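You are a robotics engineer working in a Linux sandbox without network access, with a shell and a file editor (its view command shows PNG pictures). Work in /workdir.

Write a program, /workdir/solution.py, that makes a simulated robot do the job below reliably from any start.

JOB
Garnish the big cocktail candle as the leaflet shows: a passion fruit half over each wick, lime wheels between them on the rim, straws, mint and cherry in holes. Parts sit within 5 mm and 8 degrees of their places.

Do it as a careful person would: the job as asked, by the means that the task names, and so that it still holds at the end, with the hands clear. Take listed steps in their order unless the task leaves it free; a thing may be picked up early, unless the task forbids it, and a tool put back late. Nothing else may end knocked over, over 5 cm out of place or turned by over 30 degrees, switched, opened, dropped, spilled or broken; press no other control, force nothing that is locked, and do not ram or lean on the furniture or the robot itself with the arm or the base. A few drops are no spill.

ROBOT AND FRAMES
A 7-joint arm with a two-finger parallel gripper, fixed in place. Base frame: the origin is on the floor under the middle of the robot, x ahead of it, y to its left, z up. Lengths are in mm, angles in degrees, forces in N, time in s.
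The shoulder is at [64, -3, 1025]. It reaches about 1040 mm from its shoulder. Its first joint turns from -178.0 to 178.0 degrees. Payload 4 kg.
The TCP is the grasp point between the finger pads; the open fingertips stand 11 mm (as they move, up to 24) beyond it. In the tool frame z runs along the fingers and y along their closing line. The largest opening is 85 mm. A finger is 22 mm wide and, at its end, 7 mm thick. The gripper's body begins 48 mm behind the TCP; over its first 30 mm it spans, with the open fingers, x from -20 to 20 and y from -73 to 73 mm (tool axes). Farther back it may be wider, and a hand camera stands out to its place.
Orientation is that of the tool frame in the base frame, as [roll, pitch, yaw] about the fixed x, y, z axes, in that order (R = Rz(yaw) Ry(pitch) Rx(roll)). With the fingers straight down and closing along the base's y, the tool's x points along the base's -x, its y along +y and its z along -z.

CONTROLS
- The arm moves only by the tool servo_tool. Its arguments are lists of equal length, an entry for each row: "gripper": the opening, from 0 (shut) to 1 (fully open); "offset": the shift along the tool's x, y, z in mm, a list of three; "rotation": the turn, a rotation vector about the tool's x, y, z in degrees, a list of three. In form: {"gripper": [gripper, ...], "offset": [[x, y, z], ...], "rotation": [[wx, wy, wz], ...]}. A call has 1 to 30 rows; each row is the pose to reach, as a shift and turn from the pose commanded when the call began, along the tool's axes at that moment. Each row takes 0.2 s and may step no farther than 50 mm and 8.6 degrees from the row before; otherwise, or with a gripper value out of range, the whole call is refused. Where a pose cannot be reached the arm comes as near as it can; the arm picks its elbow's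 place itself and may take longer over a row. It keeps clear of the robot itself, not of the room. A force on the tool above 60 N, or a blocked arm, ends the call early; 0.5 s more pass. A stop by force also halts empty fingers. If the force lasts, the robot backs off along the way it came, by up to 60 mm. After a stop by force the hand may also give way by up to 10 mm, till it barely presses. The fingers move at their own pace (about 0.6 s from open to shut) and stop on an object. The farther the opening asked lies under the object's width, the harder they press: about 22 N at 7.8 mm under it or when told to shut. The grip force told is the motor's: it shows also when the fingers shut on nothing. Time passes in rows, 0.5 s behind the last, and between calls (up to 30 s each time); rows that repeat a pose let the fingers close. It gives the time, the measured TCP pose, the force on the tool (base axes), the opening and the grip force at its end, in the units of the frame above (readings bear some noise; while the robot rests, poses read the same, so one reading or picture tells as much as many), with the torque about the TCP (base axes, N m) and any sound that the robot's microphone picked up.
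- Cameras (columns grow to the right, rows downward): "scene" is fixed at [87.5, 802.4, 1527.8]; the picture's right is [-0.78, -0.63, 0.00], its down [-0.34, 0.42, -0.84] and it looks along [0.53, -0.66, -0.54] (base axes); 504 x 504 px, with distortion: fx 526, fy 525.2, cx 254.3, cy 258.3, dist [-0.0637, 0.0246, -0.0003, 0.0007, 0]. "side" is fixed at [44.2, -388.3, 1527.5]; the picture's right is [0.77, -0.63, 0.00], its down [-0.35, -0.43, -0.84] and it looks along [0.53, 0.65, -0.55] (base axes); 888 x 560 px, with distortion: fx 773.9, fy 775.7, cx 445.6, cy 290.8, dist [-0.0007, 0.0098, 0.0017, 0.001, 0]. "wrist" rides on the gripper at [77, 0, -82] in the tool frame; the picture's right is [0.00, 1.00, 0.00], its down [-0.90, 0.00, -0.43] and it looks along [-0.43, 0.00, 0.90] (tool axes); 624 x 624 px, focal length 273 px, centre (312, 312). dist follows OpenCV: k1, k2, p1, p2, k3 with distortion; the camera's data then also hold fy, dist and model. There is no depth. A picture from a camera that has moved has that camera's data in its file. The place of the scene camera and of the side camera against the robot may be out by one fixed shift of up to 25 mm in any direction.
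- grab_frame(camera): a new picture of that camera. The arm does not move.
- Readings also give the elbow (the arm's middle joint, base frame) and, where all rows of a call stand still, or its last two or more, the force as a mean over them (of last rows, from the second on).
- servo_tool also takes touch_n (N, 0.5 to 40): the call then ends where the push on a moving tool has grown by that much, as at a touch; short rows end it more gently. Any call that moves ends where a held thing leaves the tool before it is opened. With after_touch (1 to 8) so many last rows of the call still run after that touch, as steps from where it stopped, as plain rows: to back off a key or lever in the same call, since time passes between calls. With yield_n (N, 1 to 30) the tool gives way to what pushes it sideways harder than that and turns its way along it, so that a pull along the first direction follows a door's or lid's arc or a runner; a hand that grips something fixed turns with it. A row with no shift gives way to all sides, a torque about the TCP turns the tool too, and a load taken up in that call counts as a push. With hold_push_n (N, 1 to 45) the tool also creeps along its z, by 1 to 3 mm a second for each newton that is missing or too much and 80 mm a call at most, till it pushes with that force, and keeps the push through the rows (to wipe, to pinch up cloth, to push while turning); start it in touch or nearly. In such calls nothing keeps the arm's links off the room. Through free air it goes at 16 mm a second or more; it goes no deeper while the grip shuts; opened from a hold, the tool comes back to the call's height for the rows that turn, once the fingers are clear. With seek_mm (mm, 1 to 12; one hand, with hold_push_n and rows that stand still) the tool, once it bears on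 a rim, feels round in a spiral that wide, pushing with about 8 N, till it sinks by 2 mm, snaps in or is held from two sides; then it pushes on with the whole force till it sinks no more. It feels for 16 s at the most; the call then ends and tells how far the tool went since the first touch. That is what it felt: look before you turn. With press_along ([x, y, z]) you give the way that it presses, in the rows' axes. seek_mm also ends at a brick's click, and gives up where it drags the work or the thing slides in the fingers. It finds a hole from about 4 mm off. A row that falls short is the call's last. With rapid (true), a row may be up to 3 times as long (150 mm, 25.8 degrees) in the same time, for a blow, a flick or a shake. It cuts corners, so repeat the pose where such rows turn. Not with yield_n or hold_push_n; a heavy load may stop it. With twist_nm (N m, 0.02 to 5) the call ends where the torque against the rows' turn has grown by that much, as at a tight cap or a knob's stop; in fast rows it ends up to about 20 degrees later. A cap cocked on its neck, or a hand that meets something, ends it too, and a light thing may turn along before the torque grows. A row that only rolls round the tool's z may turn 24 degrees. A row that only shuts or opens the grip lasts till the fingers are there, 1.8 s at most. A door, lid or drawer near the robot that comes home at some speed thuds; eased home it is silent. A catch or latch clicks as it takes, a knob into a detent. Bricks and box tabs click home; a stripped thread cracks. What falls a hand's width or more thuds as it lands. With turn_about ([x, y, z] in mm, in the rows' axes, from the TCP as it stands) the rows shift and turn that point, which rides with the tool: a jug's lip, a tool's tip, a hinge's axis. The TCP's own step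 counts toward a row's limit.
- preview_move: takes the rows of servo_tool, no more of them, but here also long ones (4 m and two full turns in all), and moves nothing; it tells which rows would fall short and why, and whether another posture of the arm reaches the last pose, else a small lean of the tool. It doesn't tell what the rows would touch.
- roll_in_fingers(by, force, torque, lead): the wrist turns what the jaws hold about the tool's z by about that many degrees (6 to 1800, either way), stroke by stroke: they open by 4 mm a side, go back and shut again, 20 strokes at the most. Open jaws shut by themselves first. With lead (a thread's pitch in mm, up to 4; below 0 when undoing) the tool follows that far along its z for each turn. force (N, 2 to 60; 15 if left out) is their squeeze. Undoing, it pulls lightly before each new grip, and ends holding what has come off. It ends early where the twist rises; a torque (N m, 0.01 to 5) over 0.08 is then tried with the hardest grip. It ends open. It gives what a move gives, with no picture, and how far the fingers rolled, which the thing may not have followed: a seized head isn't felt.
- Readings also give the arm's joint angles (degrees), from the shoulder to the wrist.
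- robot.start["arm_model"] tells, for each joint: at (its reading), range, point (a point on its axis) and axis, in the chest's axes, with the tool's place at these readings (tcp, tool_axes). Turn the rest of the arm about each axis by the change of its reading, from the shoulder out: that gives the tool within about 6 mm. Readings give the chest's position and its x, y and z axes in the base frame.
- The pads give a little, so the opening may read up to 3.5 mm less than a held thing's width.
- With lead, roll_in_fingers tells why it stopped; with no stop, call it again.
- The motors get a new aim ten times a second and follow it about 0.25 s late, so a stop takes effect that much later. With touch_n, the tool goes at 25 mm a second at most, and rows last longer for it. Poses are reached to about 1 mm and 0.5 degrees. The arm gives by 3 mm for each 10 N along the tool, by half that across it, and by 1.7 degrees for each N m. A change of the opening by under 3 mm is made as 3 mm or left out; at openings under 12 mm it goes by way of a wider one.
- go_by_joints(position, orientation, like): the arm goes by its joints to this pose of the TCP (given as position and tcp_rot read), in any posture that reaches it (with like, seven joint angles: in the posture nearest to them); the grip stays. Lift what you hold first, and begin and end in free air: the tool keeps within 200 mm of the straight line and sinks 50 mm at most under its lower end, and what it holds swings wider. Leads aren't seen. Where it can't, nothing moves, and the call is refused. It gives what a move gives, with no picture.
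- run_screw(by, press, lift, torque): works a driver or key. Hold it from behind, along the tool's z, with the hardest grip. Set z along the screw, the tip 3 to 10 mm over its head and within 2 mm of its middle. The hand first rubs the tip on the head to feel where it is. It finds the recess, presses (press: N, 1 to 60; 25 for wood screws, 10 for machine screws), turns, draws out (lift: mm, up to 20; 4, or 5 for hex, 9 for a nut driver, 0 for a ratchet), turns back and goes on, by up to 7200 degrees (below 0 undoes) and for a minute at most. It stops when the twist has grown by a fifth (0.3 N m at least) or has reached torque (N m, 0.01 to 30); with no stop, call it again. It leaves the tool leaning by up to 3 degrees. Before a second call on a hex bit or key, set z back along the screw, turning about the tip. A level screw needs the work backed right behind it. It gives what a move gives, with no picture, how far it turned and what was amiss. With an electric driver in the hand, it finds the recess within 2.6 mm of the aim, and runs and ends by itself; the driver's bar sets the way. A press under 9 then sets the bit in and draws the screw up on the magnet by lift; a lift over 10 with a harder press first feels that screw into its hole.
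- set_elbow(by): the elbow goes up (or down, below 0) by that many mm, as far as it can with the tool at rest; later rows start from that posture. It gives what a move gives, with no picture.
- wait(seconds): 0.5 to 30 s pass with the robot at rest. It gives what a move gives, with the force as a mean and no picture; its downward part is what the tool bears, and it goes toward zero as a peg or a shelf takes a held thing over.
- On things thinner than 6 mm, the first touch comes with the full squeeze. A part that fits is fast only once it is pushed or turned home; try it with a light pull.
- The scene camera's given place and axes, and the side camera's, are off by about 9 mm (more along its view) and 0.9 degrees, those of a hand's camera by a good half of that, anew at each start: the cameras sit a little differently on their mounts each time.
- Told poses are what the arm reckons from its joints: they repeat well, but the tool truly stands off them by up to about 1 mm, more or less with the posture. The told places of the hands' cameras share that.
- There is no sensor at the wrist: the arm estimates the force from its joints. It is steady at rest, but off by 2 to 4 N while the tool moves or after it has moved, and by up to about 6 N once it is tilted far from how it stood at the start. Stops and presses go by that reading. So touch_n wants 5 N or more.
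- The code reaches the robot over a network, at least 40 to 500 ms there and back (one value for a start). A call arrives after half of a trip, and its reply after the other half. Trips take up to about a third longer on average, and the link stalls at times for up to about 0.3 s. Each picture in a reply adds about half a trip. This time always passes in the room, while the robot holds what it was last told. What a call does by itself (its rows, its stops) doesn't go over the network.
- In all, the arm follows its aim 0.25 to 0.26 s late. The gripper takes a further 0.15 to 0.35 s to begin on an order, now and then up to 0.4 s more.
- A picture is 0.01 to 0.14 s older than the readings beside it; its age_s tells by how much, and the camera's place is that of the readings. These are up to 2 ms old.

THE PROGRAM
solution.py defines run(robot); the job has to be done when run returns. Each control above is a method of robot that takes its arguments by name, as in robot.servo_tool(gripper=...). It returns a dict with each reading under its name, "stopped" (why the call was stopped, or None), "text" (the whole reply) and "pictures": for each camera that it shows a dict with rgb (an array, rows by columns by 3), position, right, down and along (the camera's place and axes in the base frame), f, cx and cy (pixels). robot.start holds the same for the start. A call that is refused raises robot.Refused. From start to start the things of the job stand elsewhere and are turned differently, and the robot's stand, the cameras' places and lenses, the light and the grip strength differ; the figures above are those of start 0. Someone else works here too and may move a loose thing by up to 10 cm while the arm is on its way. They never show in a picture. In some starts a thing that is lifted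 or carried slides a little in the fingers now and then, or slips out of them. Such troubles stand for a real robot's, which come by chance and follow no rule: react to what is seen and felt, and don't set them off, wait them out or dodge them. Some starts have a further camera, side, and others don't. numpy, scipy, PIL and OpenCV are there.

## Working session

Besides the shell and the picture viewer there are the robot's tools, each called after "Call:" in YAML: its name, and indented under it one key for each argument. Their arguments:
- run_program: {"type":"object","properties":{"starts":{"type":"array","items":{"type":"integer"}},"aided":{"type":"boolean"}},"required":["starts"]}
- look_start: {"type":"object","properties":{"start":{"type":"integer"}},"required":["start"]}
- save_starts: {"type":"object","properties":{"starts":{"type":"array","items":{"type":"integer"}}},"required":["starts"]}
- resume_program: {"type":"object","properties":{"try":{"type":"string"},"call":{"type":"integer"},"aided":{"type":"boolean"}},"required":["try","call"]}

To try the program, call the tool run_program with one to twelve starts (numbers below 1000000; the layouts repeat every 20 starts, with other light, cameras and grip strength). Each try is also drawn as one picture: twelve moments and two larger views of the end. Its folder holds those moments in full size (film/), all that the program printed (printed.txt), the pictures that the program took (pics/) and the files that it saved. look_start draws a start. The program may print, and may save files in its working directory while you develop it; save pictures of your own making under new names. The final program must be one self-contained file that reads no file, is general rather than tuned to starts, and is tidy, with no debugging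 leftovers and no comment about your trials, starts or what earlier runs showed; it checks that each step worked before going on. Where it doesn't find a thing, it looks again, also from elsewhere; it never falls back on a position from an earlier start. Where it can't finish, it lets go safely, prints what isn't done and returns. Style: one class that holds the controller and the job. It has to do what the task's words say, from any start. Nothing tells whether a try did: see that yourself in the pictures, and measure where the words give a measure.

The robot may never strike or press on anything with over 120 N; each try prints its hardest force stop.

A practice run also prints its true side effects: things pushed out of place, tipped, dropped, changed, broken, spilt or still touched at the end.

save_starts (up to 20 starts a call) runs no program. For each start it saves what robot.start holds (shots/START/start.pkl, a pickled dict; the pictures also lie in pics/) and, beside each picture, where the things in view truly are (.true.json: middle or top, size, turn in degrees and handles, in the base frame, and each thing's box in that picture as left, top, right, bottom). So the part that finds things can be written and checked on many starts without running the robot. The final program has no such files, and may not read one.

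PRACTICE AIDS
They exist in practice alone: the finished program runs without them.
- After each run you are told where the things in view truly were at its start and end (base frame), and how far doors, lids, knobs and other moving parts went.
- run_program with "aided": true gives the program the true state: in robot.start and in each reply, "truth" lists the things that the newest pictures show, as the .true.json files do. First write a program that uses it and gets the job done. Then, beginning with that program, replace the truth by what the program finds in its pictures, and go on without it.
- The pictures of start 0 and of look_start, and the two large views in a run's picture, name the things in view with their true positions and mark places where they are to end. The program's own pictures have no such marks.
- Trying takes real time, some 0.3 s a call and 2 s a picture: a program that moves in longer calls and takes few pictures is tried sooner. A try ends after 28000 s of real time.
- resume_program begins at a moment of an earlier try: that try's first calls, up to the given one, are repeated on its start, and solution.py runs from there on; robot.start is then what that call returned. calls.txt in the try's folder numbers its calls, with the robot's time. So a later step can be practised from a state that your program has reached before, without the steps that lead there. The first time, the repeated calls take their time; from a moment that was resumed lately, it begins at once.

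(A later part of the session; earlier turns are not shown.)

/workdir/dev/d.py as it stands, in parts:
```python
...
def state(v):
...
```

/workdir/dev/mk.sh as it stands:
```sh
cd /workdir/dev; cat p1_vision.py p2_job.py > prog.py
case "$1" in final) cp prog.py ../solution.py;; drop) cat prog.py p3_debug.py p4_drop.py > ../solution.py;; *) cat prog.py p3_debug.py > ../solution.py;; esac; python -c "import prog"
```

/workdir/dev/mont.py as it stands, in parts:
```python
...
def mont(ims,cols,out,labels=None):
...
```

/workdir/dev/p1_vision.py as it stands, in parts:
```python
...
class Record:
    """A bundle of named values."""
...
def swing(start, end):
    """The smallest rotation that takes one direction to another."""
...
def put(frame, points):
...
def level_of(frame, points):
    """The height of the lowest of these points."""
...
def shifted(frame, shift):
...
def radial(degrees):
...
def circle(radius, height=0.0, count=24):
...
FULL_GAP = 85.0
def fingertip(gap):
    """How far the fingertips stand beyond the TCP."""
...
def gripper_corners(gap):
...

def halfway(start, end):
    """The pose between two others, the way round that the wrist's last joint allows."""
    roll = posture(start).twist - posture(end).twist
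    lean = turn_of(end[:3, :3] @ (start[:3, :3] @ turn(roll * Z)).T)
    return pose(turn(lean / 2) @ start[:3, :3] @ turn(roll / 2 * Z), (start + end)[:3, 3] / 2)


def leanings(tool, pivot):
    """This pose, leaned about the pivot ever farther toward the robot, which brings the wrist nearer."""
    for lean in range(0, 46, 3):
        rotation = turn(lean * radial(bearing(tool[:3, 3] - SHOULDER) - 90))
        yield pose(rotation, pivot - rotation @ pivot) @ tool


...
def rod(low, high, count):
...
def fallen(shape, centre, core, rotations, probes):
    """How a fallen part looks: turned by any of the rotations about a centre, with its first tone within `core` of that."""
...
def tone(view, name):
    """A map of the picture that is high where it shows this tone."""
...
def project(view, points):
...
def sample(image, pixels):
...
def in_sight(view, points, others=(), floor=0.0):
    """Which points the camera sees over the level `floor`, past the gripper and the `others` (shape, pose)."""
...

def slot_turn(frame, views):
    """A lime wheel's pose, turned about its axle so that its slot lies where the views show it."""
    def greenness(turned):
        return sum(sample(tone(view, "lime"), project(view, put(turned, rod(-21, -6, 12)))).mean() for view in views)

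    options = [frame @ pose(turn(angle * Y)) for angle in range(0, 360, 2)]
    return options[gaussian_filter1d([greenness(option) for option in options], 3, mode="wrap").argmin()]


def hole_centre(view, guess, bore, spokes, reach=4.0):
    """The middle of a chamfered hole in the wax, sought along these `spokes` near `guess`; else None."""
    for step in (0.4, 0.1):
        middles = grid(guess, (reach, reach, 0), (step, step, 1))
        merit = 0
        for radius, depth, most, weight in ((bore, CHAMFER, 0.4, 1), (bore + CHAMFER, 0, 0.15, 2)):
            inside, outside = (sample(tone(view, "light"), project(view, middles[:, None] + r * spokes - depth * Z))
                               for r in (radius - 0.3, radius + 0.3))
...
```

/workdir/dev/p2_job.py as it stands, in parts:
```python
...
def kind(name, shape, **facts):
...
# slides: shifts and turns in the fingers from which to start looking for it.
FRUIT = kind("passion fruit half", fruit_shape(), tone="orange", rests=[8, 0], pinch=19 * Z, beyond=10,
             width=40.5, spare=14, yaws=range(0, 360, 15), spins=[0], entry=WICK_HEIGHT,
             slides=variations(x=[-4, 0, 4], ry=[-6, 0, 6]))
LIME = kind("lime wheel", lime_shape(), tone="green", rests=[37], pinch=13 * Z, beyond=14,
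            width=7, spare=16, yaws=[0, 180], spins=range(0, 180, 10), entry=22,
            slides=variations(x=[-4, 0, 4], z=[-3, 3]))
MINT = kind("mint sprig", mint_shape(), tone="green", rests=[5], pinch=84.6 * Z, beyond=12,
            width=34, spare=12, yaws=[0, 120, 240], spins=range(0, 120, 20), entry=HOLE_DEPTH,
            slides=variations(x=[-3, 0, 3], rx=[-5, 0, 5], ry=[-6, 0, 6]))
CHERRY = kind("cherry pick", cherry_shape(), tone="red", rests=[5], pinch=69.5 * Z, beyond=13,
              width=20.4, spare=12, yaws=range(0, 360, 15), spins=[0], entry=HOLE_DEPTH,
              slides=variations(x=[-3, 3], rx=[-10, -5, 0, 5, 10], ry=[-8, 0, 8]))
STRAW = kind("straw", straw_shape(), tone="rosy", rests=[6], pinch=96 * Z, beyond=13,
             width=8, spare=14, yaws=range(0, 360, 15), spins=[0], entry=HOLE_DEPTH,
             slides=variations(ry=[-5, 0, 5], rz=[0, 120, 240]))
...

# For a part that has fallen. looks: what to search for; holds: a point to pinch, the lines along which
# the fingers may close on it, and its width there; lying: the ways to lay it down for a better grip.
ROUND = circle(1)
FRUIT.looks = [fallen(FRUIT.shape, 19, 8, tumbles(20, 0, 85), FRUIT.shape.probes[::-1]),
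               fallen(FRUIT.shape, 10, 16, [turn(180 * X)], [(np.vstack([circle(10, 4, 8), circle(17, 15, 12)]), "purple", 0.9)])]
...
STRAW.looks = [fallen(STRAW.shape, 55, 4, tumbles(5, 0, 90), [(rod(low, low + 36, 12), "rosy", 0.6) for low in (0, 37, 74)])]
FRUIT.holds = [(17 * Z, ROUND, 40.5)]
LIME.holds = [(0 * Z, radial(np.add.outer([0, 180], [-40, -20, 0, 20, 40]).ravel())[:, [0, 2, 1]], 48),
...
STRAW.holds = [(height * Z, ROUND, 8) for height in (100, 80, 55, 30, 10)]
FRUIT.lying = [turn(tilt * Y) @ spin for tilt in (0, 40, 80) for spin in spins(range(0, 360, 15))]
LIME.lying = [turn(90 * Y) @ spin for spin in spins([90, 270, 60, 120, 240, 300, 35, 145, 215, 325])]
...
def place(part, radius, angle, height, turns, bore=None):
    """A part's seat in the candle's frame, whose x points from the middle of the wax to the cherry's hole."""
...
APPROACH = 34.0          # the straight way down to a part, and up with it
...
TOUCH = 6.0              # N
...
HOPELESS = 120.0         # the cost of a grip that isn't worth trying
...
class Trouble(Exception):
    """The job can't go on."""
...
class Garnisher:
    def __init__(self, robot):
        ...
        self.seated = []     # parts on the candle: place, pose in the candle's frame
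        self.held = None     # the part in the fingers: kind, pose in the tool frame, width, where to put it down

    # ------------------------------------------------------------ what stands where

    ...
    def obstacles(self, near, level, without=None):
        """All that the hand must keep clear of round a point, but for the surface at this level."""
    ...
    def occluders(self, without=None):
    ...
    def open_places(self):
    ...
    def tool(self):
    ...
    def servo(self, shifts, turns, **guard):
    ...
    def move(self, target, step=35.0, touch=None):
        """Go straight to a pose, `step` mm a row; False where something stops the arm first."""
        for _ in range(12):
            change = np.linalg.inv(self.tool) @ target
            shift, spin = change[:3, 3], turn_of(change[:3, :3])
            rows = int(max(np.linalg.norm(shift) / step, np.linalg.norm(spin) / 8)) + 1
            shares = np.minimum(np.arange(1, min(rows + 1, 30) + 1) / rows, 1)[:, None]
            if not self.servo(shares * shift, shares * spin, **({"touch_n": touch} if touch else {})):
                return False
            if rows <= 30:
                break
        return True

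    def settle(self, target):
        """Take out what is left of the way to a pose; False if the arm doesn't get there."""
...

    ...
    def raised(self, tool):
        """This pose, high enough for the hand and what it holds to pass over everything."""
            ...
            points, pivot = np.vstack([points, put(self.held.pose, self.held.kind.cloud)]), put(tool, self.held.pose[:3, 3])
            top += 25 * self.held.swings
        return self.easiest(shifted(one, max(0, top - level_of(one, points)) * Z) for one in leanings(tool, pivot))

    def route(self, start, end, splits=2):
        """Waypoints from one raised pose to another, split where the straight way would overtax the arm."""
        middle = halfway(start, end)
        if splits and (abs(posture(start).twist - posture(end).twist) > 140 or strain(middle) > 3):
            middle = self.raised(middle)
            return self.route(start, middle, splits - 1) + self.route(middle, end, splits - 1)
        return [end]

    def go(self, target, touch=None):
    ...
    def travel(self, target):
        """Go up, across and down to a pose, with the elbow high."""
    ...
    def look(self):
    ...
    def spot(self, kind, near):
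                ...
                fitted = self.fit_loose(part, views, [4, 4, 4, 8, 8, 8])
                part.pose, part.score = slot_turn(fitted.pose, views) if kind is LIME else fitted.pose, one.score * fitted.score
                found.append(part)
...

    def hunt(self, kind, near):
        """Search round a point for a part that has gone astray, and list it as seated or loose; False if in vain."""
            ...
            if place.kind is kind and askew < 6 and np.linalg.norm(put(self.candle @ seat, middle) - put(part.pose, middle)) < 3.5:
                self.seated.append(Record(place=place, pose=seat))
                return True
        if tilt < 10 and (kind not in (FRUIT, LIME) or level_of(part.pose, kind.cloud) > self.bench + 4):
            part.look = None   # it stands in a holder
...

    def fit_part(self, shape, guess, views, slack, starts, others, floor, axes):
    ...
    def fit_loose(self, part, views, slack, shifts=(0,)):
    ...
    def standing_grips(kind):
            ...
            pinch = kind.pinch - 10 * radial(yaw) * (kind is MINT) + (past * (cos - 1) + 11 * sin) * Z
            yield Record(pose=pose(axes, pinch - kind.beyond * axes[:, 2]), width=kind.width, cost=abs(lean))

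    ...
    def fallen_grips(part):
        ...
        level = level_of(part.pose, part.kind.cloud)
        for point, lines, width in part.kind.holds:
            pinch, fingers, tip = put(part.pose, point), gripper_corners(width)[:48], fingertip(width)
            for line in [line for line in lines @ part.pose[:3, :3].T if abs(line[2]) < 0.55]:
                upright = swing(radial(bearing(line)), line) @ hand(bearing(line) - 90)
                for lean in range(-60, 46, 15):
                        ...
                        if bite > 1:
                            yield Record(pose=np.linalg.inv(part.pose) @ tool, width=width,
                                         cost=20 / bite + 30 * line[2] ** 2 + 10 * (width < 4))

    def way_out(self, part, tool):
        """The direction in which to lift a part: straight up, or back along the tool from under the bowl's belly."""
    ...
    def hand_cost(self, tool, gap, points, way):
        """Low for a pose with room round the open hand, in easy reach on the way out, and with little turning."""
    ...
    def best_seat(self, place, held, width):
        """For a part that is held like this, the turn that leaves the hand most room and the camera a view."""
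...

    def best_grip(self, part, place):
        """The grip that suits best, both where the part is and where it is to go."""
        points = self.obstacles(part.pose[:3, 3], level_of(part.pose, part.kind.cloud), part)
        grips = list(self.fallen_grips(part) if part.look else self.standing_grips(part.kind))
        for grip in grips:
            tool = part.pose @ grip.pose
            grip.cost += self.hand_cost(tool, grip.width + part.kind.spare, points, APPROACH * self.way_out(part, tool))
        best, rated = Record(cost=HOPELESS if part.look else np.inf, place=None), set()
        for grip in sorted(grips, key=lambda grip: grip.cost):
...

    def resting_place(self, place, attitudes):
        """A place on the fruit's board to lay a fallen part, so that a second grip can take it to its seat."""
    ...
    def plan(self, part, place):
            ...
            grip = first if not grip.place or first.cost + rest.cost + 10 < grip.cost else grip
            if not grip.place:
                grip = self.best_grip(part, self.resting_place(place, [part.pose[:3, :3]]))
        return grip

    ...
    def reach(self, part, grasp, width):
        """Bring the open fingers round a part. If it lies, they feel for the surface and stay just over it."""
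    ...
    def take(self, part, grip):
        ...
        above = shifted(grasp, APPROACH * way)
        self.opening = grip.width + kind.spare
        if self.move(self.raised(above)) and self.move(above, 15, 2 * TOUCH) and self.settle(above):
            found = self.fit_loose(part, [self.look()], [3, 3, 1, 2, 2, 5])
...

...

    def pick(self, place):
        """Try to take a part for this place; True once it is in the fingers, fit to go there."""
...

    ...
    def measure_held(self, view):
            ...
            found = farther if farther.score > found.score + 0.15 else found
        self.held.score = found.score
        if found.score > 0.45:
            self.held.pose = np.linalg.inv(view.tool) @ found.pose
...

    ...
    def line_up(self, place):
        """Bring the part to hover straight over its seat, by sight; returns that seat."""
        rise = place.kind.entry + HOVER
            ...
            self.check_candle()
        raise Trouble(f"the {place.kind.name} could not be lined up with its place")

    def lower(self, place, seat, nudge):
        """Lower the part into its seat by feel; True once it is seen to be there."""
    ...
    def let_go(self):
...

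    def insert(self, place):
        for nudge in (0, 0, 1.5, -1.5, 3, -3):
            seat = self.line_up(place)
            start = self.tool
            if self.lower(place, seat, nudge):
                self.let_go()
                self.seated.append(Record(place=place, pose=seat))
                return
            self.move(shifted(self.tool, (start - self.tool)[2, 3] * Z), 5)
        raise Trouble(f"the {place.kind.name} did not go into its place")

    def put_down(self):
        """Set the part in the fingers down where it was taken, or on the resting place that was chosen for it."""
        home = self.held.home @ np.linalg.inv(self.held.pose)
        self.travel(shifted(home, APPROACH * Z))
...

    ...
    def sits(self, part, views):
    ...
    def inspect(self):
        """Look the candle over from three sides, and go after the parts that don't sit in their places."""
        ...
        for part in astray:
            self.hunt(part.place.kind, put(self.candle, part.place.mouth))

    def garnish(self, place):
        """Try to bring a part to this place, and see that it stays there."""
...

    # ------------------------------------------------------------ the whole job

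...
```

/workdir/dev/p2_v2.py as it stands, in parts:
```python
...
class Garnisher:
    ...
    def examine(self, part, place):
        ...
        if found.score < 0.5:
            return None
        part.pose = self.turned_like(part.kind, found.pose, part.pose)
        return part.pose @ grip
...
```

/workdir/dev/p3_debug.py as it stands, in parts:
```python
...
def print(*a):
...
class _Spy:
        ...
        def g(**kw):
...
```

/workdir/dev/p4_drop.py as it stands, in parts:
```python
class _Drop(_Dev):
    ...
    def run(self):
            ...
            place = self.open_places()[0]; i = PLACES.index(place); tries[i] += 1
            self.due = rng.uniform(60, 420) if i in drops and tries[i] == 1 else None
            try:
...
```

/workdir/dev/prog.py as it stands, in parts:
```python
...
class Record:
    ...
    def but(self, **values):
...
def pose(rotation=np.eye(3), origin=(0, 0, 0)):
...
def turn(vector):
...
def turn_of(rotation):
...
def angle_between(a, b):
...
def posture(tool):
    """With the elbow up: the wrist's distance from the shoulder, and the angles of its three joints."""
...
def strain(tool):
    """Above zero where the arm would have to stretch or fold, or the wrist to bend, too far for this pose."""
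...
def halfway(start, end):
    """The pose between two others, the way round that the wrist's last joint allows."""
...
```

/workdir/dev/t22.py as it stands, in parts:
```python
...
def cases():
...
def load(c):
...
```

View /workdir/dev/a.png

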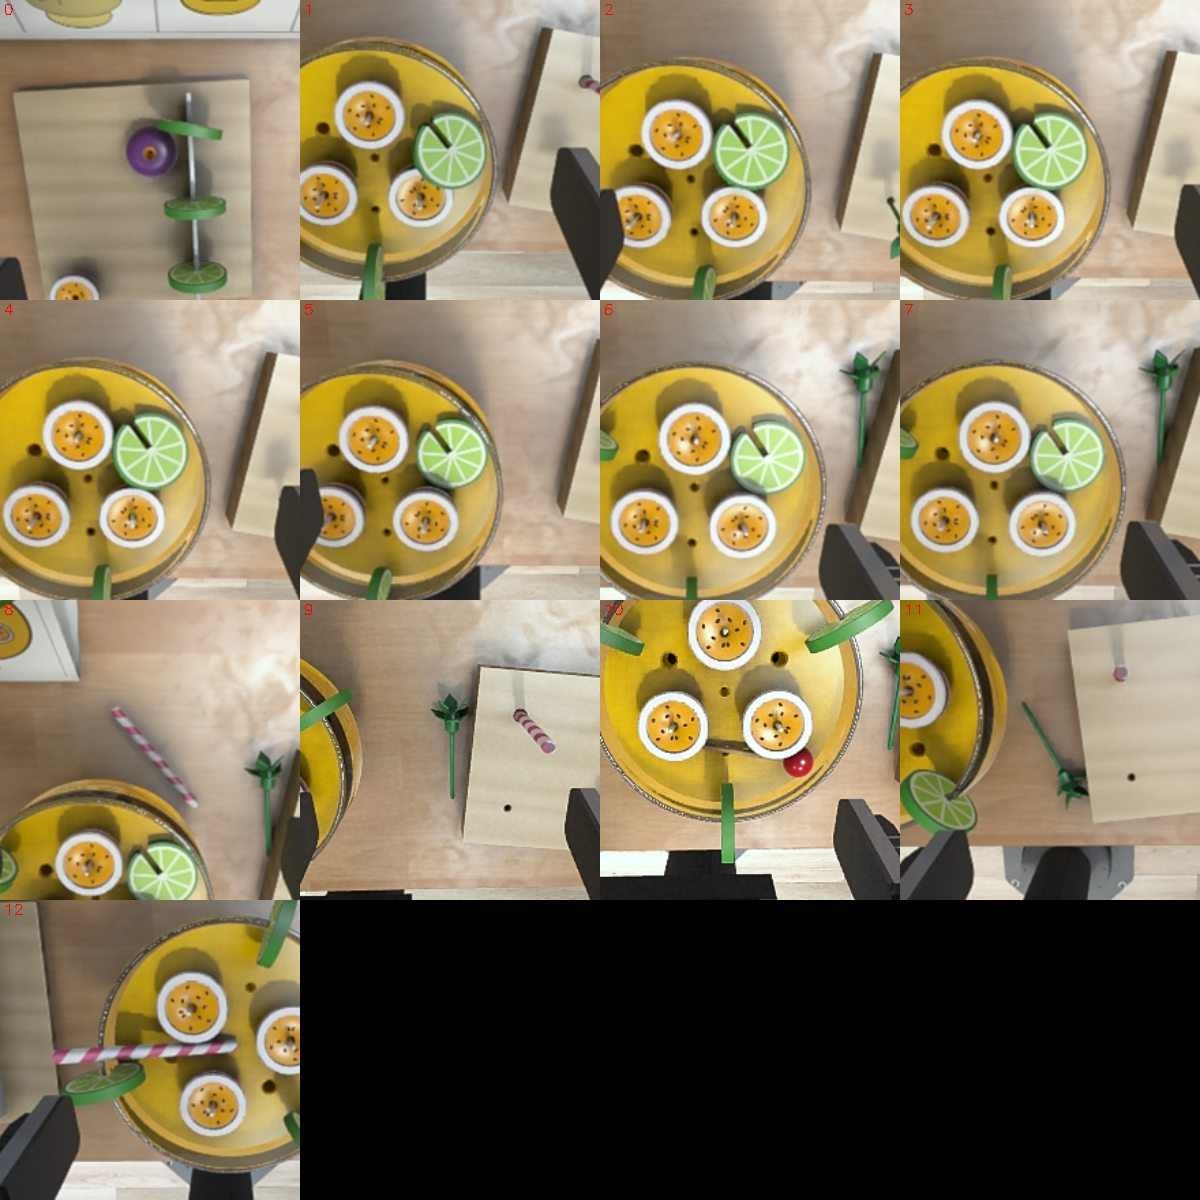

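```bash
cd /workdir/dev && f() { sed -n "$2p" ../runs/015_start$1/log.txt | sed -E 's/passion fruit half/fruit/; s/array//g; s/ +/ /g; s/stopped in row [0-9]+: the force on the tool changed by as much[^[]*/touch /' | cut -c1-170; echo; }; f 41 72,87;  f 41 25,43; sed -n '129,137p' ../runs/015_start41/calls.txt | cut -c1-260
```

```text
plan 2s cost 62 ('direct', 48, 'yaw 191 lean 36', ([-3.3, 18.2, 9. ]))
examine v84 c345 t=538 lime wheel 0.81 err [-0.6 0.1 0.5] tilt 77.1/79 yaw 189 tilt 35
 shut 51.5 31.1 [ 0.7 -4.1 -0.5]
 MOVED v86 big cocktail candle ([623.0, -46.0, 956.0], -91.0) [623.0, -41.0, 956.0] -89.0
spot v89 1s lime wheel ('0.62', 'err [ 0.4 -0.6 2.3] tilt 81.2/82', ([641.4, -91.6, 994.3]))
 track v90 True [0.5 4.1]
 sits v92 True pa 0.74 2.0 1.4 err [ 0.5 -1.7 0.8] tilt 0.0/0
 sits v92 True pa 0.78 2.5 3.0 err [ 0.9 -2.4 0.8] tilt 0.0/0
 sits v92 True pa 0.81 1.1 1.1 err [1.4 0.6 0.8] tilt 0.0/0
 sits v92 False li 0.82 6.9 0.6 err [-0.6 7.3 1.3] tilt 0.0/5
spot v96 1s lime wheel ('0.56', 'err [-0.2 -0.7 2.1] tilt 1.1/5', ([ 546.8, -49.7, 1007.1]))
plan 2s cost 55 ('direct', 48, 'yaw 197 lean 36', ([-2.9, 19.6, 8. ]))
examine v98 c391 t=602 lime wheel 0.81 err [-0.6 0. 1.7] tilt 80.2/82 yaw 196 tilt 35
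 shut 50.3 31.5 [ 2.1 -2.4 1.6]
 MOVED v100 big cocktail candle ([623.0, -41.0, 956.0], -89.0) [624.0, -39.0, 956.0] -89.0
spot v103 1s lime wheel ('0.67', 'err [ 0.8 -0.3 1.8] tilt 74.6/75', ([647.8, -82.3, 993.8]))

 SHORT c134 113.0 [ 676.4 328.2 1050.9] strain -3 twist 92 [40.7, 56.8, 6.2, 2.8, 6.8, 115.3, -10.9]
 SHORT c135 113.2 [ 676.4 328.2 1050.9] strain -3 twist 92 [40.7, 56.8, 6.2, 2.9, 6.8, 115.3, -11.0]
examine v38 c139 t=244 fruit 0.79 err [-0.6 -0.2 -0.5] tilt 177.1/180 yaw 316 tilt 48
 stop[150] t=262 touch [625.9 279.7 930.2] [ 0.2 0.6 -0.6] 55.4
 shut 40.6 30.8 [-0.1 1. -1.8]
 take True 0.57 40.6 [50.9, 46.6, 7.1, 70.1, 45.7, 69.5, 69.7] -50 72 67
 stop[160] t=287 touch [638.4 276.4 935.3] [-0.6 2.4 0.1] 40.6
spot v43 1s fruit ('0.83', 'err [ 0.1 -1. 1.8] tilt 1.2/0', ([631. , 277.1, 929.3]))
examine v45 c175 t=304 fruit 0.79 err [-1. -0. 1.4] tilt 0.4/0 yaw 164 tilt 0
 shut 41.7 31.0 [ 1.4 -0.3 -0.4]
 take True 0.82 41.7 [30.5, 49.5, 14.2, 44.5, -11.4, 86.9, -36.8] 1 87 -42
 held v47 0.82 err [-0.2 -0.2 -2. ] tilt 1.1/1 moved [ 0.1 -0.1 0.1] [-0.7 0.4 0.3] z 56.2 yaw 174 lean 0 gap 41.7
 track v47 True [-0.8 0.9]
 held v48 0.86 err [-0.8 0. -1.2] tilt 0.2/0 moved [-0. 0. 0.] [ 0.1 -0.1 0.4] z 39.4 yaw 174 lean 1 gap 41.7
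 held v49 0.84 err [ 0.8 -0.3 -2. ] tilt 1.4/0 moved [ 0.7 -0.1 -0.9] [-0.5 1. 0. ] z 1.2 yaw 174 lean 0 gap 41.7
 track v49 True [0.5 0.5]
 sits v50 True pa 0.80 1.7 2.6 err [0.8 0.9 0.8] tilt 0.0/0
examine v52 c210 t=351 fruit 0.79 err [ 0.4 -0.3 0.9] tilt 1.0/0 yaw 211 tilt 1
 take False 0.07 55.4 [32.5, 40.0, 5.3, 62.0, -2.9, 79.0, 3.1] -1 79 1

129 215.7 s grab_frame
130 217.5 s servo_tool
131 217.6 s grab_frame
132 219.4 s servo_tool
133 219.4 s grab_frame
134 238.5 s servo_tool
135 239.2 s servo_tool
136 239.3 s grab_frame
137 240.8 s servo_tool
```

```bash
cd /workdir/dev && cat > t23.py <<'EOF'
from t18 import *
def along(start,end,s):
    c=np.linalg.inv(start)@end; return start@pose(turn(s*turn_of(c[:3,:3])),s*c[:3,3])
for run,k,P in (('015_start41',36,[676.4,328.2,1050.9]),('015_start45',155,[685.2,381,1082.7])):
    a=V(run,k).tool; b=pose(V(run,k+2).tool[:3,:3],P); print(a[:3,3],a[:3,2],'stuck',V(run,k+1).tool[:3,3],V(run,k+1).tool[:3,2],'%.0f'%strain(V(run,k+1).tool), posture(V(run,k+1).tool).length)
    print([ '%.0f/%.0f'%(strain(along(a,b,s)),posture(along(a,b,s)).twist) for s in np.linspace(0,1,9)], strain(halfway(a,b)))
EOF
python t23.py
```

```text
[ 572.7  384.3 1123.8] [ 0.25  0.03 -0.97] stuck [ 591.7  374.4 1110. ] [ 0.19 -0.1  -0.98] 23 734.7702284375474
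['-12/-40', '14/-21', '35/-1', '49/17', '55/35', '52/53', '40/71', '21/85', '-5/91'] -5.693906048100757
[ 546.1  455.9 1114.7] [ 0.28  0.07 -0.96] stuck [ 684.4  381.  1082.6] [ 0.6  -0.3  -0.75] -5 706.5791111579589
['-8/-47', '14/-31', '32/-15', '47/-1', '57/14', '62/28', '62/42', '57/56', '47/69'] 17.13104919187697
```

```bash
cd /workdir/dev && cat > ../solution.py <<'EOF'
import numpy as np
from scipy.spatial.transform import Rotation
def run(robot):
    r = robot.start
    R = Rotation.from_euler("xyz", r["tcp_rot"], degrees=True).as_matrix()
    print(r["position"], r["finger_gap"])
    def show():
        o = robot.grab_frame(camera="wrist")
        print([(t["name"][:6], t["centre"], t["tilt"]) for t in o["truth"] if t["name"][:4] in ("cher", "big ", "mint")])
    show()
    o = robot.servo_tool(gripper=[0]*5, offset=[[0,0,0]]*5, rotation=[[0,0,0]]*5, hold_push_n=6, seek_mm=7, press_along=(-R[2]).tolist())
    print(o["text"][:900]); show()
EOF
sed -n '893,895p' ../runs/015_start45/calls.txt; sed -n '511,513p' ../runs/015_start52/calls.txt
```

```text
893 1371.9 s servo_tool
894 1374.2 s servo_tool
895 1374.3 s grab_frame
511 825.8 s servo_tool
512 828.4 s servo_tool
513 828.7 s grab_frame
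```

Call:
resume_program:
  try: "015_start52"
  call: 512
  aided: true

```text
start 52: the program ran to its end; ended at 847 s after 3 calls; force stops 0; side effects: cherry is still touched; picture: runs/016_start52/film.png
truly, at the start (base frame, mm): big cocktail candle middle [576.0, -16.0, 956.0], turned 71.0 degrees; passion fruit half middle [514.0, 275.0, 919.0], turned -90.0 degrees; passion fruit half middle [580.0, 275.0, 919.0], turned -90.0 degrees; passion fruit half middle [646.0, 275.0, 919.0], turned -90.0 degrees; lime wheel middle [522.0, 185.0, 937.0], turned -90.0 degrees; lime wheel middle [580.0, 185.0, 937.0], turned -90.0 degrees; lime wheel middle [638.0, 185.0, 937.0], turned -90.0 degrees; striped wax straw middle [593.0, -175.0, 961.0], turned -84.0 degrees; striped wax straw middle [601.0, -254.0, 961.0], turned -84.0 degrees; cherry pick middle [520.0, -264.0, 946.0], turned -84.0 degrees; mint sprig middle [512.0, -184.0, 955.0], turned -84.0 degrees; pick board middle [557.0, -219.0, 915.0], turned -84.0 degrees
truly, at the end (base frame, mm): big cocktail candle middle [576.0, -16.0, 956.0], turned 71.0 degrees; passion fruit half middle [542.0, -4.0, 989.0], turned 153.0 degrees; passion fruit half middle [604.0, 7.0, 989.0], turned 132.0 degrees; passion fruit half middle [584.0, -52.0, 989.0], turned 11.0 degrees; lime wheel middle [518.0, -66.0, 1005.0], turned 41.0 degrees; lime wheel middle [651.0, -41.0, 1005.0], turned 162.0 degrees; lime wheel middle [561.0, 60.0, 1005.0], turned 101.0 degrees; striped wax straw middle [593.0, -175.0, 961.0], turned -84.0 degrees; striped wax straw middle [601.0, -254.0, 961.0], turned -84.0 degrees; cherry pick middle [616.0, -39.0, 1016.0], turned 138.0 degrees; mint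 sprig middle [530.0, -116.0, 911.0], turned 7.0 degrees; pick board middle [557.0, -219.0, 915.0], turned -84.0 degrees; fruit board middle [580.0, 230.0, 917.0], turned -90.0 degrees; garnish leaflet middle [822.0, 215.0, 1033.0], turned -90.0 degrees; steel pouring jug middle [909.0, -66.0, 978.0], turned 38.0 degrees; waxy teaspoon middle [821.0, -225.0, 907.0], turned -1.0 degrees
truly, parts that move: kitchen scale tare button slides from 0 (shut) to 2 (open) mm: -0 at the start, -0 to -0 on the way, -0 at the end
[604.8, -21.9, 1063.1] 20.8
[('big co', [576.0, -16.0, 956.0], 0), ('cherry', [620.0, -35.0, 1018.0], 8), ('mint s', [530.0, -116.0, 911.0], 83)]
time: 846.3
position: [598.9, -22.9, 1057.6]
tcp_rot: [-179.5, 58.8, 141.6]
wrist_force: [-0.8, -1.0, 3.3]
mean force: [1.02, -0.6, 3.79]
torque: [-0.51, -0.16, -0.07]
finger_gap: 19.8
finger_force: 30.7
joint angles: [15.6, 18.1, -9.6, 113.4, 82.1, 53.2, 59.8]
elbow: [185.9, 30.1, 1425.1]
joints allow a turn about the tool's z of: [230.0, -110.0]
the tool went since the first touch: [-5.9, -0.7, -5.5]
chest position: [-0.2, 0.0, 1024.8]
chest axes: [[1.0, 0.0, 0.0002], [0.0, 1.0, 0.0], [-0.0002, 0.0, 1.0]]
[('big co', [576.0, -16.0, 956.0], 0), ('cherry', [616.0, -39.0, 1016.0], 17), ('mint s', [530.0, -116.0, 911.0], 83)]
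```

Call:
resume_program:
  try: "015_start45"
  call: 894
  aided: true

```text
start 45: the program ran to its end; ended at 1392 s after 3 calls; force stops 0; side effects: cherry is still touched; picture: runs/017_start45/film.png
truly, at the start (base frame, mm): big cocktail candle middle [646.0, 28.0, 956.0], turned -91.0 degrees; passion fruit half middle [562.0, 340.0, 919.0], turned 8.0 degrees; passion fruit half middle [632.0, 329.0, 919.0], turned -90.0 degrees; passion fruit half middle [698.0, 329.0, 919.0], turned -90.0 degrees; lime wheel middle [574.0, 238.0, 937.0], turned -90.0 degrees; lime wheel middle [632.0, 239.0, 937.0], turned -90.0 degrees; lime wheel middle [690.0, 239.0, 937.0], turned -90.0 degrees; striped wax straw middle [668.0, -153.0, 961.0], turned -100.0 degrees; striped wax straw middle [654.0, -232.0, 961.0], turned -100.0 degrees; cherry pick middle [574.0, -219.0, 946.0], turned -100.0 degrees; mint sprig middle [588.0, -140.0, 955.0], turned -100.0 degrees; pick board middle [622.0, -185.0, 915.0], turned -100.0 degrees
truly, at the end (base frame, mm): big cocktail candle middle [612.0, -34.0, 956.0], turned -92.0 degrees; passion fruit half middle [596.0, -3.0, 989.0], turned -83.0 degrees; passion fruit half middle [594.0, -65.0, 989.0], turned -32.0 degrees; passion fruit half middle [648.0, -35.0, 989.0], turned 173.0 degrees; lime wheel middle [642.0, 91.0, 903.0], turned 167.0 degrees; lime wheel middle [535.0, -32.0, 1005.0], turned -2.0 degrees; lime wheel middle [649.0, -102.0, 1005.0], turned 118.0 degrees; striped wax straw middle [668.0, -153.0, 961.0], turned -100.0 degrees; striped wax straw middle [654.0, -232.0, 961.0], turned -100.0 degrees; cherry pick middle [580.0, -40.0, 1017.0], turned -164.0 degrees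; mint sprig middle [611.0, -31.0, 998.0], turned 118.0 degrees; pick board middle [622.0, -185.0, 915.0], turned -100.0 degrees; fruit board middle [645.0, 288.0, 917.0], turned -93.0 degrees; waxy teaspoon middle [871.0, -175.0, 907.0], turned -1.0 degrees; steel pouring jug middle [959.0, -16.0, 978.0], turned 38.0 degrees; garnish leaflet middle [860.0, 265.0, 1033.0], turned -90.0 degrees
truly, parts that move: kitchen scale tare button slides from 0 (shut) to 2 (open) mm: -0 at the start, -0 to -0 on the way, -0 at the end
[559.7, -35.3, 1063.2] 20.4
[('big co', [612.0, -34.0, 956.0], 0), ('cherry', [575.0, -34.0, 1018.0], 3), ('mint s', [611.0, -31.0, 998.0], 2)]
time: 1391.6
position: [565.7, -37.8, 1061.3]
tcp_rot: [179.8, -40.4, 7.0]
wrist_force: [1.7, 0.0, 5.9]
mean force: [0.26, -2.71, 5.4]
torque: [0.5, 0.07, 0.31]
finger_gap: 20.4
finger_force: 43.7
joint angles: [32.4, 5.0, 47.9, 114.5, -37.8, 28.5, 49.3]
elbow: [99.2, 15.8, 1444.1]
joints allow a turn about the tool's z of: [250.0, -130.0]
the tool went since the first touch: [5.3, -2.5, -1.7]
chest position: [-0.0, -0.0, 1024.8]
chest axes: [[1.0, 0.0, 0.0001], [0.0, 1.0, -0.0001], [-0.0001, 0.0001, 1.0]]
[('big co', [612.0, -34.0, 956.0], 0), ('cherry', [580.0, -40.0, 1017.0], 8), ('mint s', [611.0, -31.0, 998.0], 1)]
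```

```bash
cd /workdir/dev && sh mk.sh final && cat > t24.py <<'EOF'
from t18 import *
ims=[];lab=[]
for run,ks in (('015_start45',(210,211,213)),('015_start52',(114,115,119))):
    for k in ks:
        v=V(run,k); n=V(run,k+1); g=state(v); T=v.tool@n.held[1]
        ims.append(show(v,CHERRY.shape,T,k=2,r=100,others=g.occluders(g.held),floor=g.candle[2,3]+1)); lab.append('%s %d'%(run[-2:],k))
mont(ims,3,'a.png',lab)
EOF
python t24.py
```

```text
(no output)
```

View /workdir/dev/a.png

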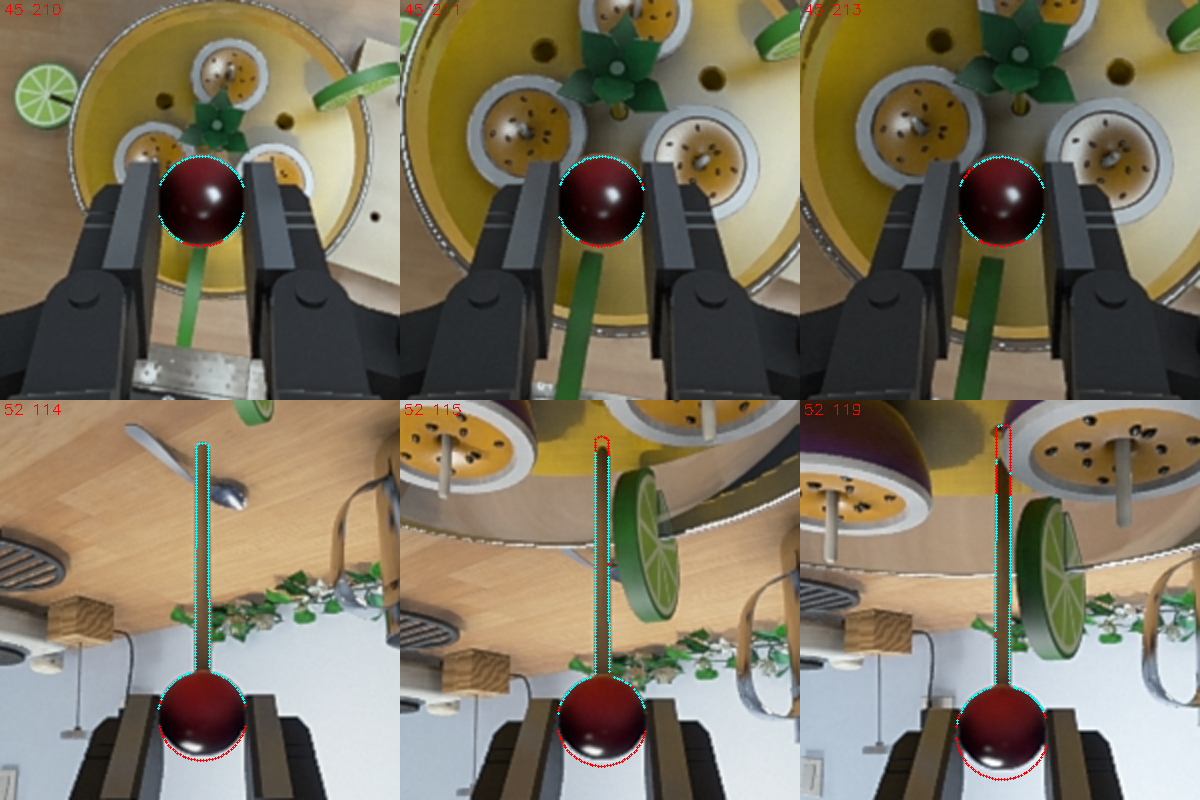

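```bash
cd /workdir/dev && cat > t25.py <<'EOF'
from t22 import *
def oblique(angles): return np.vstack([np.cos(np.radians(a))*ROUND+np.sin(np.radians(a))*Z for a in angles])
C=cases()
for j in (5,8,9,10,11,12):
    g,f,pl,vs=load(C[j]); kind=f.kind; rest=g.resting_place(pl,[f.pose[:3,:3]]); out=[]
    for name,angles,spare in (('narrow',[0],5),('obl25',[-25,25],6),('obl45',[-45,45],6),('obl65',[-65,65],6)):
        if kind is LIME and name!='narrow': continue
        a=np.radians(abs(angles[0]))
        holds=kind.holds if name=='narrow' else [(p,oblique(angles),w if w>10 else w/np.cos(a)+22*np.tan(a)) for p,l,w in kind.holds]
        p=f.but(kind=kind.but(spare=spare,holds=holds)); g.loose[-1]=p; t=time.time(); G=g.best_grip(p,rest)
        out.append('%s %.0f%s'%(name,G.cost,' w%.0f lean %.0f'%(G.width,angle_between((f.pose@G.pose)[:3,2],-Z)) if G.place else ''))
    print(j,kind.name,' | '.join(out),flush=True)
EOF
python t25.py
```

```text
5 lime wheel narrow 120
8 straw narrow 120 | obl25 120 | obl45 120 | obl65 120
9 mint sprig narrow 120 | obl25 120 | obl45 120 | obl65 27 w32 lean 27
10 cherry pick narrow 120 | obl25 120 | obl45 120 | obl65 120
11 mint sprig narrow 120 | obl25 25 w14 lean 35 | obl45 25 w32 lean 31 | obl65 25 w32 lean 15
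12 straw narrow 120 | obl25 21 w19 lean 8 | obl45 9 w33 lean 13 | obl65 2 w66 lean 1
```

```bash
cd /workdir/dev && cat > ed.py <<'EOF'
J, V_ = 'p2_job.py', 'p1_vision.py'
def sub(f, a, b, n=1):
    s = open(f).read()
    assert s.count(a) == n, (a, s.count(a))
    open(f, 'w').write(s.replace(a, b))
def between(f, a, b, new):
    s = open(f).read(); assert s.count(a) == 1, (a, s.count(a)); i = s.index(a); j = s.index(b, i)
    open(f, 'w').write(s[:i] + new + s[j:])
EOF
python - <<'EOF'
from ed import *
between(V_, 'def halfway(start, end):', 'def leanings', '''def poses_between(start, end, step):
    """Poses on the straight way, `step` mm and 8 degrees apart at most, that roll the way the wrist allows."""
    shift, lean = (end - start)[:3, 3], turn_of(swing(start[:3, 2], end[:3, 2]))
    roll = turn_of(start[:3, :3].T @ turn(-lean) @ end[:3, :3])[2]
    roll += 360 * round((posture(start).twist - posture(end).twist - roll) / 360)
    count = int(max(np.linalg.norm(shift) / step, np.linalg.norm([*lean, roll]) / 8)) + 1
    return [pose(turn(share * lean) @ start[:3, :3] @ turn(share * roll * Z), start[:3, 3] + share * shift)
            for share in np.arange(1, count + 1) / count]


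''')
between(J, '''        for _ in range(12):
            change = np.linalg.inv(self.tool) @ target''', '    def settle', '''        for _ in range(12):
            way = poses_between(self.tool, target, step)
            rows = np.linalg.inv(self.tool) @ np.array((way + [target])[:21])
            if not self.servo(rows[:, :3, 3], turn_of(rows[:, :3, :3]), **({"touch_n": touch} if touch else {})):
                return False
            if len(way) <= len(rows):
                break
        return True

''')
between(J, '''        middle = halfway(start, end)''', '''            return self.route(start, middle''', '''        worst = max(poses_between(start, end, 35), key=strain)
        if splits and strain(worst) > 3 + max(0, strain(start), strain(end)):
            middle = self.raised(worst)
''')
# slot turn with occlusion
between(V_, 'def slot_turn(frame, views):', 'def hole_centre', '''def slot_turn(frame, views, others):
    """A lime wheel's pose, turned about its axle so that its slot lies where the views show it."""
    options = [frame @ pose(turn(angle * Y)) for angle in range(0, 360, 2)]
    points = np.vstack([put(option, rod(-21, -6, 12)) for option in options])
    gaps = sum(sample(tone(view, "no lime"), project(view, points)) * in_sight(view, points, others) for view in views)
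    return options[gaussian_filter1d(gaps.reshape(len(options), -1).mean(1), 3, mode="wrap").argmax()]


''')
sub(J, 'slot_turn(fitted.pose, views)', 'slot_turn(fitted.pose, views, others)')
# holds
between(J, '# For a part that has fallen.', 'FRUIT.looks', '''
def hold(height, width, slant=0):
    """The lines along which fingers may close on a round part at this height, and the room that it takes between them."""
    cos, sin, _ = radial(slant)
    return Record(point=height * Z, lines=np.vstack([cos * circle(1) + rise * Z for rise in {sin, -sin}]),
                  width=width, span=width if width > 10 else (width + 22 * sin) / cos)


# For a part that has fallen. looks: what to search for; holds: the ways to grip it; slants: further ways,
# good only for getting it out of a tight spot; lying: the ways to lay it down for a better grip.
''')
between(J, 'FRUIT.holds = ', 'FRUIT.lying', '''FRUIT.holds = [hold(17, 40.5)]
LIME.holds = ([hold(0, 48).but(lines=radial(np.add.outer([0, 180], range(-40, 41, 20)).ravel())[:, [0, 2, 1]])]
              + [hold(0, 7).but(point=13 * side, lines=[Y, -Y]) for side in (Z, X, -X)])
MINT.holds = [hold(84, 32)] + [hold(height, 3.2) for height in (10, 25, 40, 52)]
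CHERRY.holds = [hold(69.5, 20.4)] + [hold(height, 3.2) for height in (15, 30, 45)]
STRAW.holds = [hold(height, 8) for height in (100, 80, 55, 30, 10)]
FRUIT.slants = []
LIME.slants = [hold(0, 48).but(lines=circle(1)[:, [0, 2, 1]])]
MINT.slants = [hold(84, 32, slant) for slant in (30, 50, 70)] + [hold(height, 3.2, 30) for height in (10, 35)]
CHERRY.slants = [hold(69.5, 20.4, slant) for slant in (30, 55)] + [hold(height, 3.2, 30) for height in (10, 35)]
STRAW.slants = [hold(height, 8, slant) for height in (100, 55, 10) for slant in (25, 45)]
''')
sub(J, '''width=kind.width, cost=abs(lean))''', '''width=kind.width, span=kind.width,
                         cost=abs(lean))''')
sub(J, '''        for point, lines, width in part.kind.holds:
            pinch, fingers, tip = put(part.pose, point), gripper_corners(width)[:48], fingertip(width)
            for line in [line for line in lines @ part.pose[:3, :3].T if abs(line[2]) < 0.55]:
''', '''        for way in part.kind.holds:
            pinch, fingers, tip = put(part.pose, way.point), gripper_corners(way.width)[:48], fingertip(way.width)
            for line in [line for line in way.lines @ part.pose[:3, :3].T if abs(line[2]) < 0.55]:
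''')
sub(J, '''                            yield Record(pose=np.linalg.inv(part.pose) @ tool, width=width,
                                         cost=20 / bite + 30 * line[2] ** 2 + 10 * (width < 4))''', '''                            yield way.but(pose=np.linalg.inv(part.pose) @ tool,
                                          cost=20 / bite + 30 * line[2] ** 2 + 10 * (way.width < 4) + way.span - way.width)''')
sub(J, '''            grip.cost += self.hand_cost(tool, grip.width + part.kind.spare, points, APPROACH * self.way_out(part, tool))
''', '''            grip.opening = grip.span + part.kind.spare
            grip.cost += self.hand_cost(tool, grip.opening, points, APPROACH * self.way_out(part, tool))
            if part.look and place.bore and part.kind.name != STRAW.name:   # a thin stem is best measured aslant
                grip.cost += 25 * radial(2 * angle_between(put(grip.pose, self.mount[:3, 3]) - part.kind.pinch, Z))[0] ** 2
''')
sub(J, '''            if not grip.place:
                grip = self.best_grip(part, self.resting_place(place, [part.pose[:3, :3]]))
''', '''            if grip.cost > 0.7 * HOPELESS:
                cramped = part.but(kind=part.kind.but(holds=part.kind.holds + part.kind.slants, spare=7))
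                first = self.best_grip(cramped, self.resting_place(place, [part.pose[:3, :3]]), part)
                grip = first if not grip.place or first.cost + 40 < grip.cost else grip
''')
sub(J, '''    def best_grip(self, part, place):
        """The grip that suits best, both where the part is and where it is to go."""
        points = self.obstacles(part.pose[:3, 3], level_of(part.pose, part.kind.cloud), part)
''', '''    def best_grip(self, part, place, listed=None):
        """The grip that suits best, both where the part is and where it is to go."""
        points = self.obstacles(part.pose[:3, 3], level_of(part.pose, part.kind.cloud), listed or part)
''')
between(J, '''        self.opening = grip.width + kind.spare
        if self.move(self.raised(above))''', '''    def pick(self''', '''        self.opening = grip.opening
        if self.move(self.raised(above)) and self.move(above, 15, 2 * TOUCH) and self.settle(above):
            found = self.fit_loose(part, [self.look()], [3, 3, 1, 2, 2, 5])
            still = np.linalg.norm(put(found.pose, kind.pinch) - put(part.pose, kind.pinch)) < 4
            if found.score > 0.4 and still and self.reach(part, grasp, grip.width):
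                self.grip(0)
                if self.reading["finger_gap"] > grip.width + 2:
                    self.grip(0)
                gap, give = self.reading["finger_gap"], max(4, 0.2 * grip.width)
                least, most = (0.6 * grip.width, grip.span + 2.5) if part.look else (grip.width - give, grip.width + give)
                if least < gap < most:
                    self.loose.remove(part)
                    self.held = Record(kind=kind, pose=np.linalg.inv(self.tool) @ part.pose, width=gap,
                                       home=part.pose, askew=bool(part.look))
                    self.searches = 0
                    self.move(shifted(self.tool, 30 * (way if part.look else part.pose[:3, 2])), 4)
                    return True
                self.grip(grip.opening)
            self.move(above, 10)
        return False

    def search(self, kind):
        """Look for a part of this kind, each time from elsewhere, till one is known to be waiting."""
        self.opening = FULL_GAP
        searches = ([self.survey]
                    + [partial(self.hunt, kind, self.candle[:3, 3] + step) for step in (0 * Y, -220 * Y, 220 * Y, 120 * X - 120 * Y)]
                    + [partial(self.survey, offset) for offset in ((60, 150), (60, -150), (-60, 0), (120, 0))])
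        places = len(self.open_places())
        for search in searches[self.searches:]:
            self.searches += 1
            search()
            if len(self.open_places()) < places or any(part.kind is kind for part in self.loose):
                return
        raise Trouble(f"no {kind.name} could be found")

''')
sub(J, 'self.held.swings', 'self.held.askew')
sub(J, '''        self.held = None     # the part in the fingers: kind, pose in the tool frame, width, where to put it down
''', '''        self.held = None     # the part in the fingers: kind, pose in the tool frame, width, where to put it down
        self.searches = 0    # since a part was last taken
''')
sub(J, '''        self.held.score = found.score
''', '''        if self.held.askew:   # hard to measure, so only a better match counts
            kept = self.fit_part(kind.shape, guess, [view], slack / 100, [0], others, floor, axes)
            found = found if found.score > kept.score + 0.04 else kept
        self.held.score = found.score
''')
sub(J, '''        raise Trouble(f"the {place.kind.name} could not be lined up with its place")
''', '''        return None
''')
sub(J, '''by sight; returns that seat."""''', '''by sight; returns that seat, or None."""''')
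between(J, '    def insert(self, place):', '    def put_down', '''    def insert(self, place):
        """Bring the part in the fingers into its seat and let go; False if it doesn't go in."""
        for nudge in (0, 0, 1.5, -1.5, 3, -3):
            seat, start = self.line_up(place), self.tool
            if seat is None:
                break
            if self.lower(place, seat, nudge):
                self.let_go()
                self.seated.append(Record(place=place, pose=seat, last_seen=put(self.candle, place.mouth)))
                return True
            self.move(shifted(self.tool, (start - self.tool)[2, 3] * Z), 5)
        return False

''')
sub(J, '''self.seated.append(Record(place=place, pose=seat))
                return True
        if tilt''', '''self.seated.append(Record(place=place, pose=seat, last_seen=near))
                return True
        if tilt''')
sub(J, '''            self.hunt(part.place.kind, put(self.candle, part.place.mouth))
''', '''            self.hunt(part.place.kind, part.last_seen)
''')
between(J, '    def garnish(self, place):', '    # ------------------------------------------------------------ the whole job', '''    def set_aside(self, place):
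        """Put down a part that didn't go in, and look afresh at it and at the candle."""
        held = self.held
        if held.askew and self.clearings:
            rest = self.resting_place(place, [held.home[:3, :3]])
            held.home = self.candle @ self.best_seat(rest, held.pose, held.width).seat
        self.put_down()
        self.hunt(place.kind, held.home[:3, 3])
        self.inspect()

    def garnish(self, place):
        """Try to bring a part to this place, and see that it stays there."""
        try:
            if not self.pick(place):
                return
            if not self.insert(place):
                self.set_aside(place)
                return
        except Slipped:   # it may have fallen into its seat; if not, the inspection goes after it
            self.seated.append(Record(place=place, pose=place.seats[0], last_seen=self.tool[:3, 3]))
            self.grip(self.opening)
            self.move(shifted(self.tool, APPROACH * Z), 8)
            self.inspect()
            return
        self.opening = FULL_GAP
        self.travel(self.raised(self.tool))
        if not self.sits(self.seated[-1], [self.look()]) or not self.open_places():
            self.inspect()

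''')
EOF
sed -i 's/rng.uniform(60, 420)/rng.uniform(15, 400)/' p4_drop.py; sh mk.sh drop; cat t8.py | head -30
```

```text
from d import *
import re
# in-hand fits from the stored priors
want=sys.argv[1]; ims=[]
for r in sys.argv[2:]:
  for run in sorted(glob.glob('/workdir/runs/%s*'%r)):
    run=run.split('/')[-1]; ks=[int(f[-7:-4]) for f in sorted(glob.glob(rd(run)+'/v???.pkl'))]
    for k in ks:
        p=pickle.load(open(rd(run)+'/v%03d.pkl'%k,'rb'))
        if not p['held'] or not p['held'][0].startswith(want): continue
        v=V(run,k); g=state(v); g.measure_held(v,g.occluders(g.held)); T=v.tool@g.held.pose; kd=g.held.kind
        e=err(v,kd,T)@v.tool[:3,:3]; print(run,k,'%.2f'%g.held.score,e,'tilt %.1f'%angle_between(T[:3,2],Z),'z %.0f'%(T[2,3]-g.candle[2,3]))
        ims.append(show(v,kd.shape,T,2,60,g.occluders(g.held),g.candle[2,3]+1))
mont(ims[:21],7,'a.png')
```

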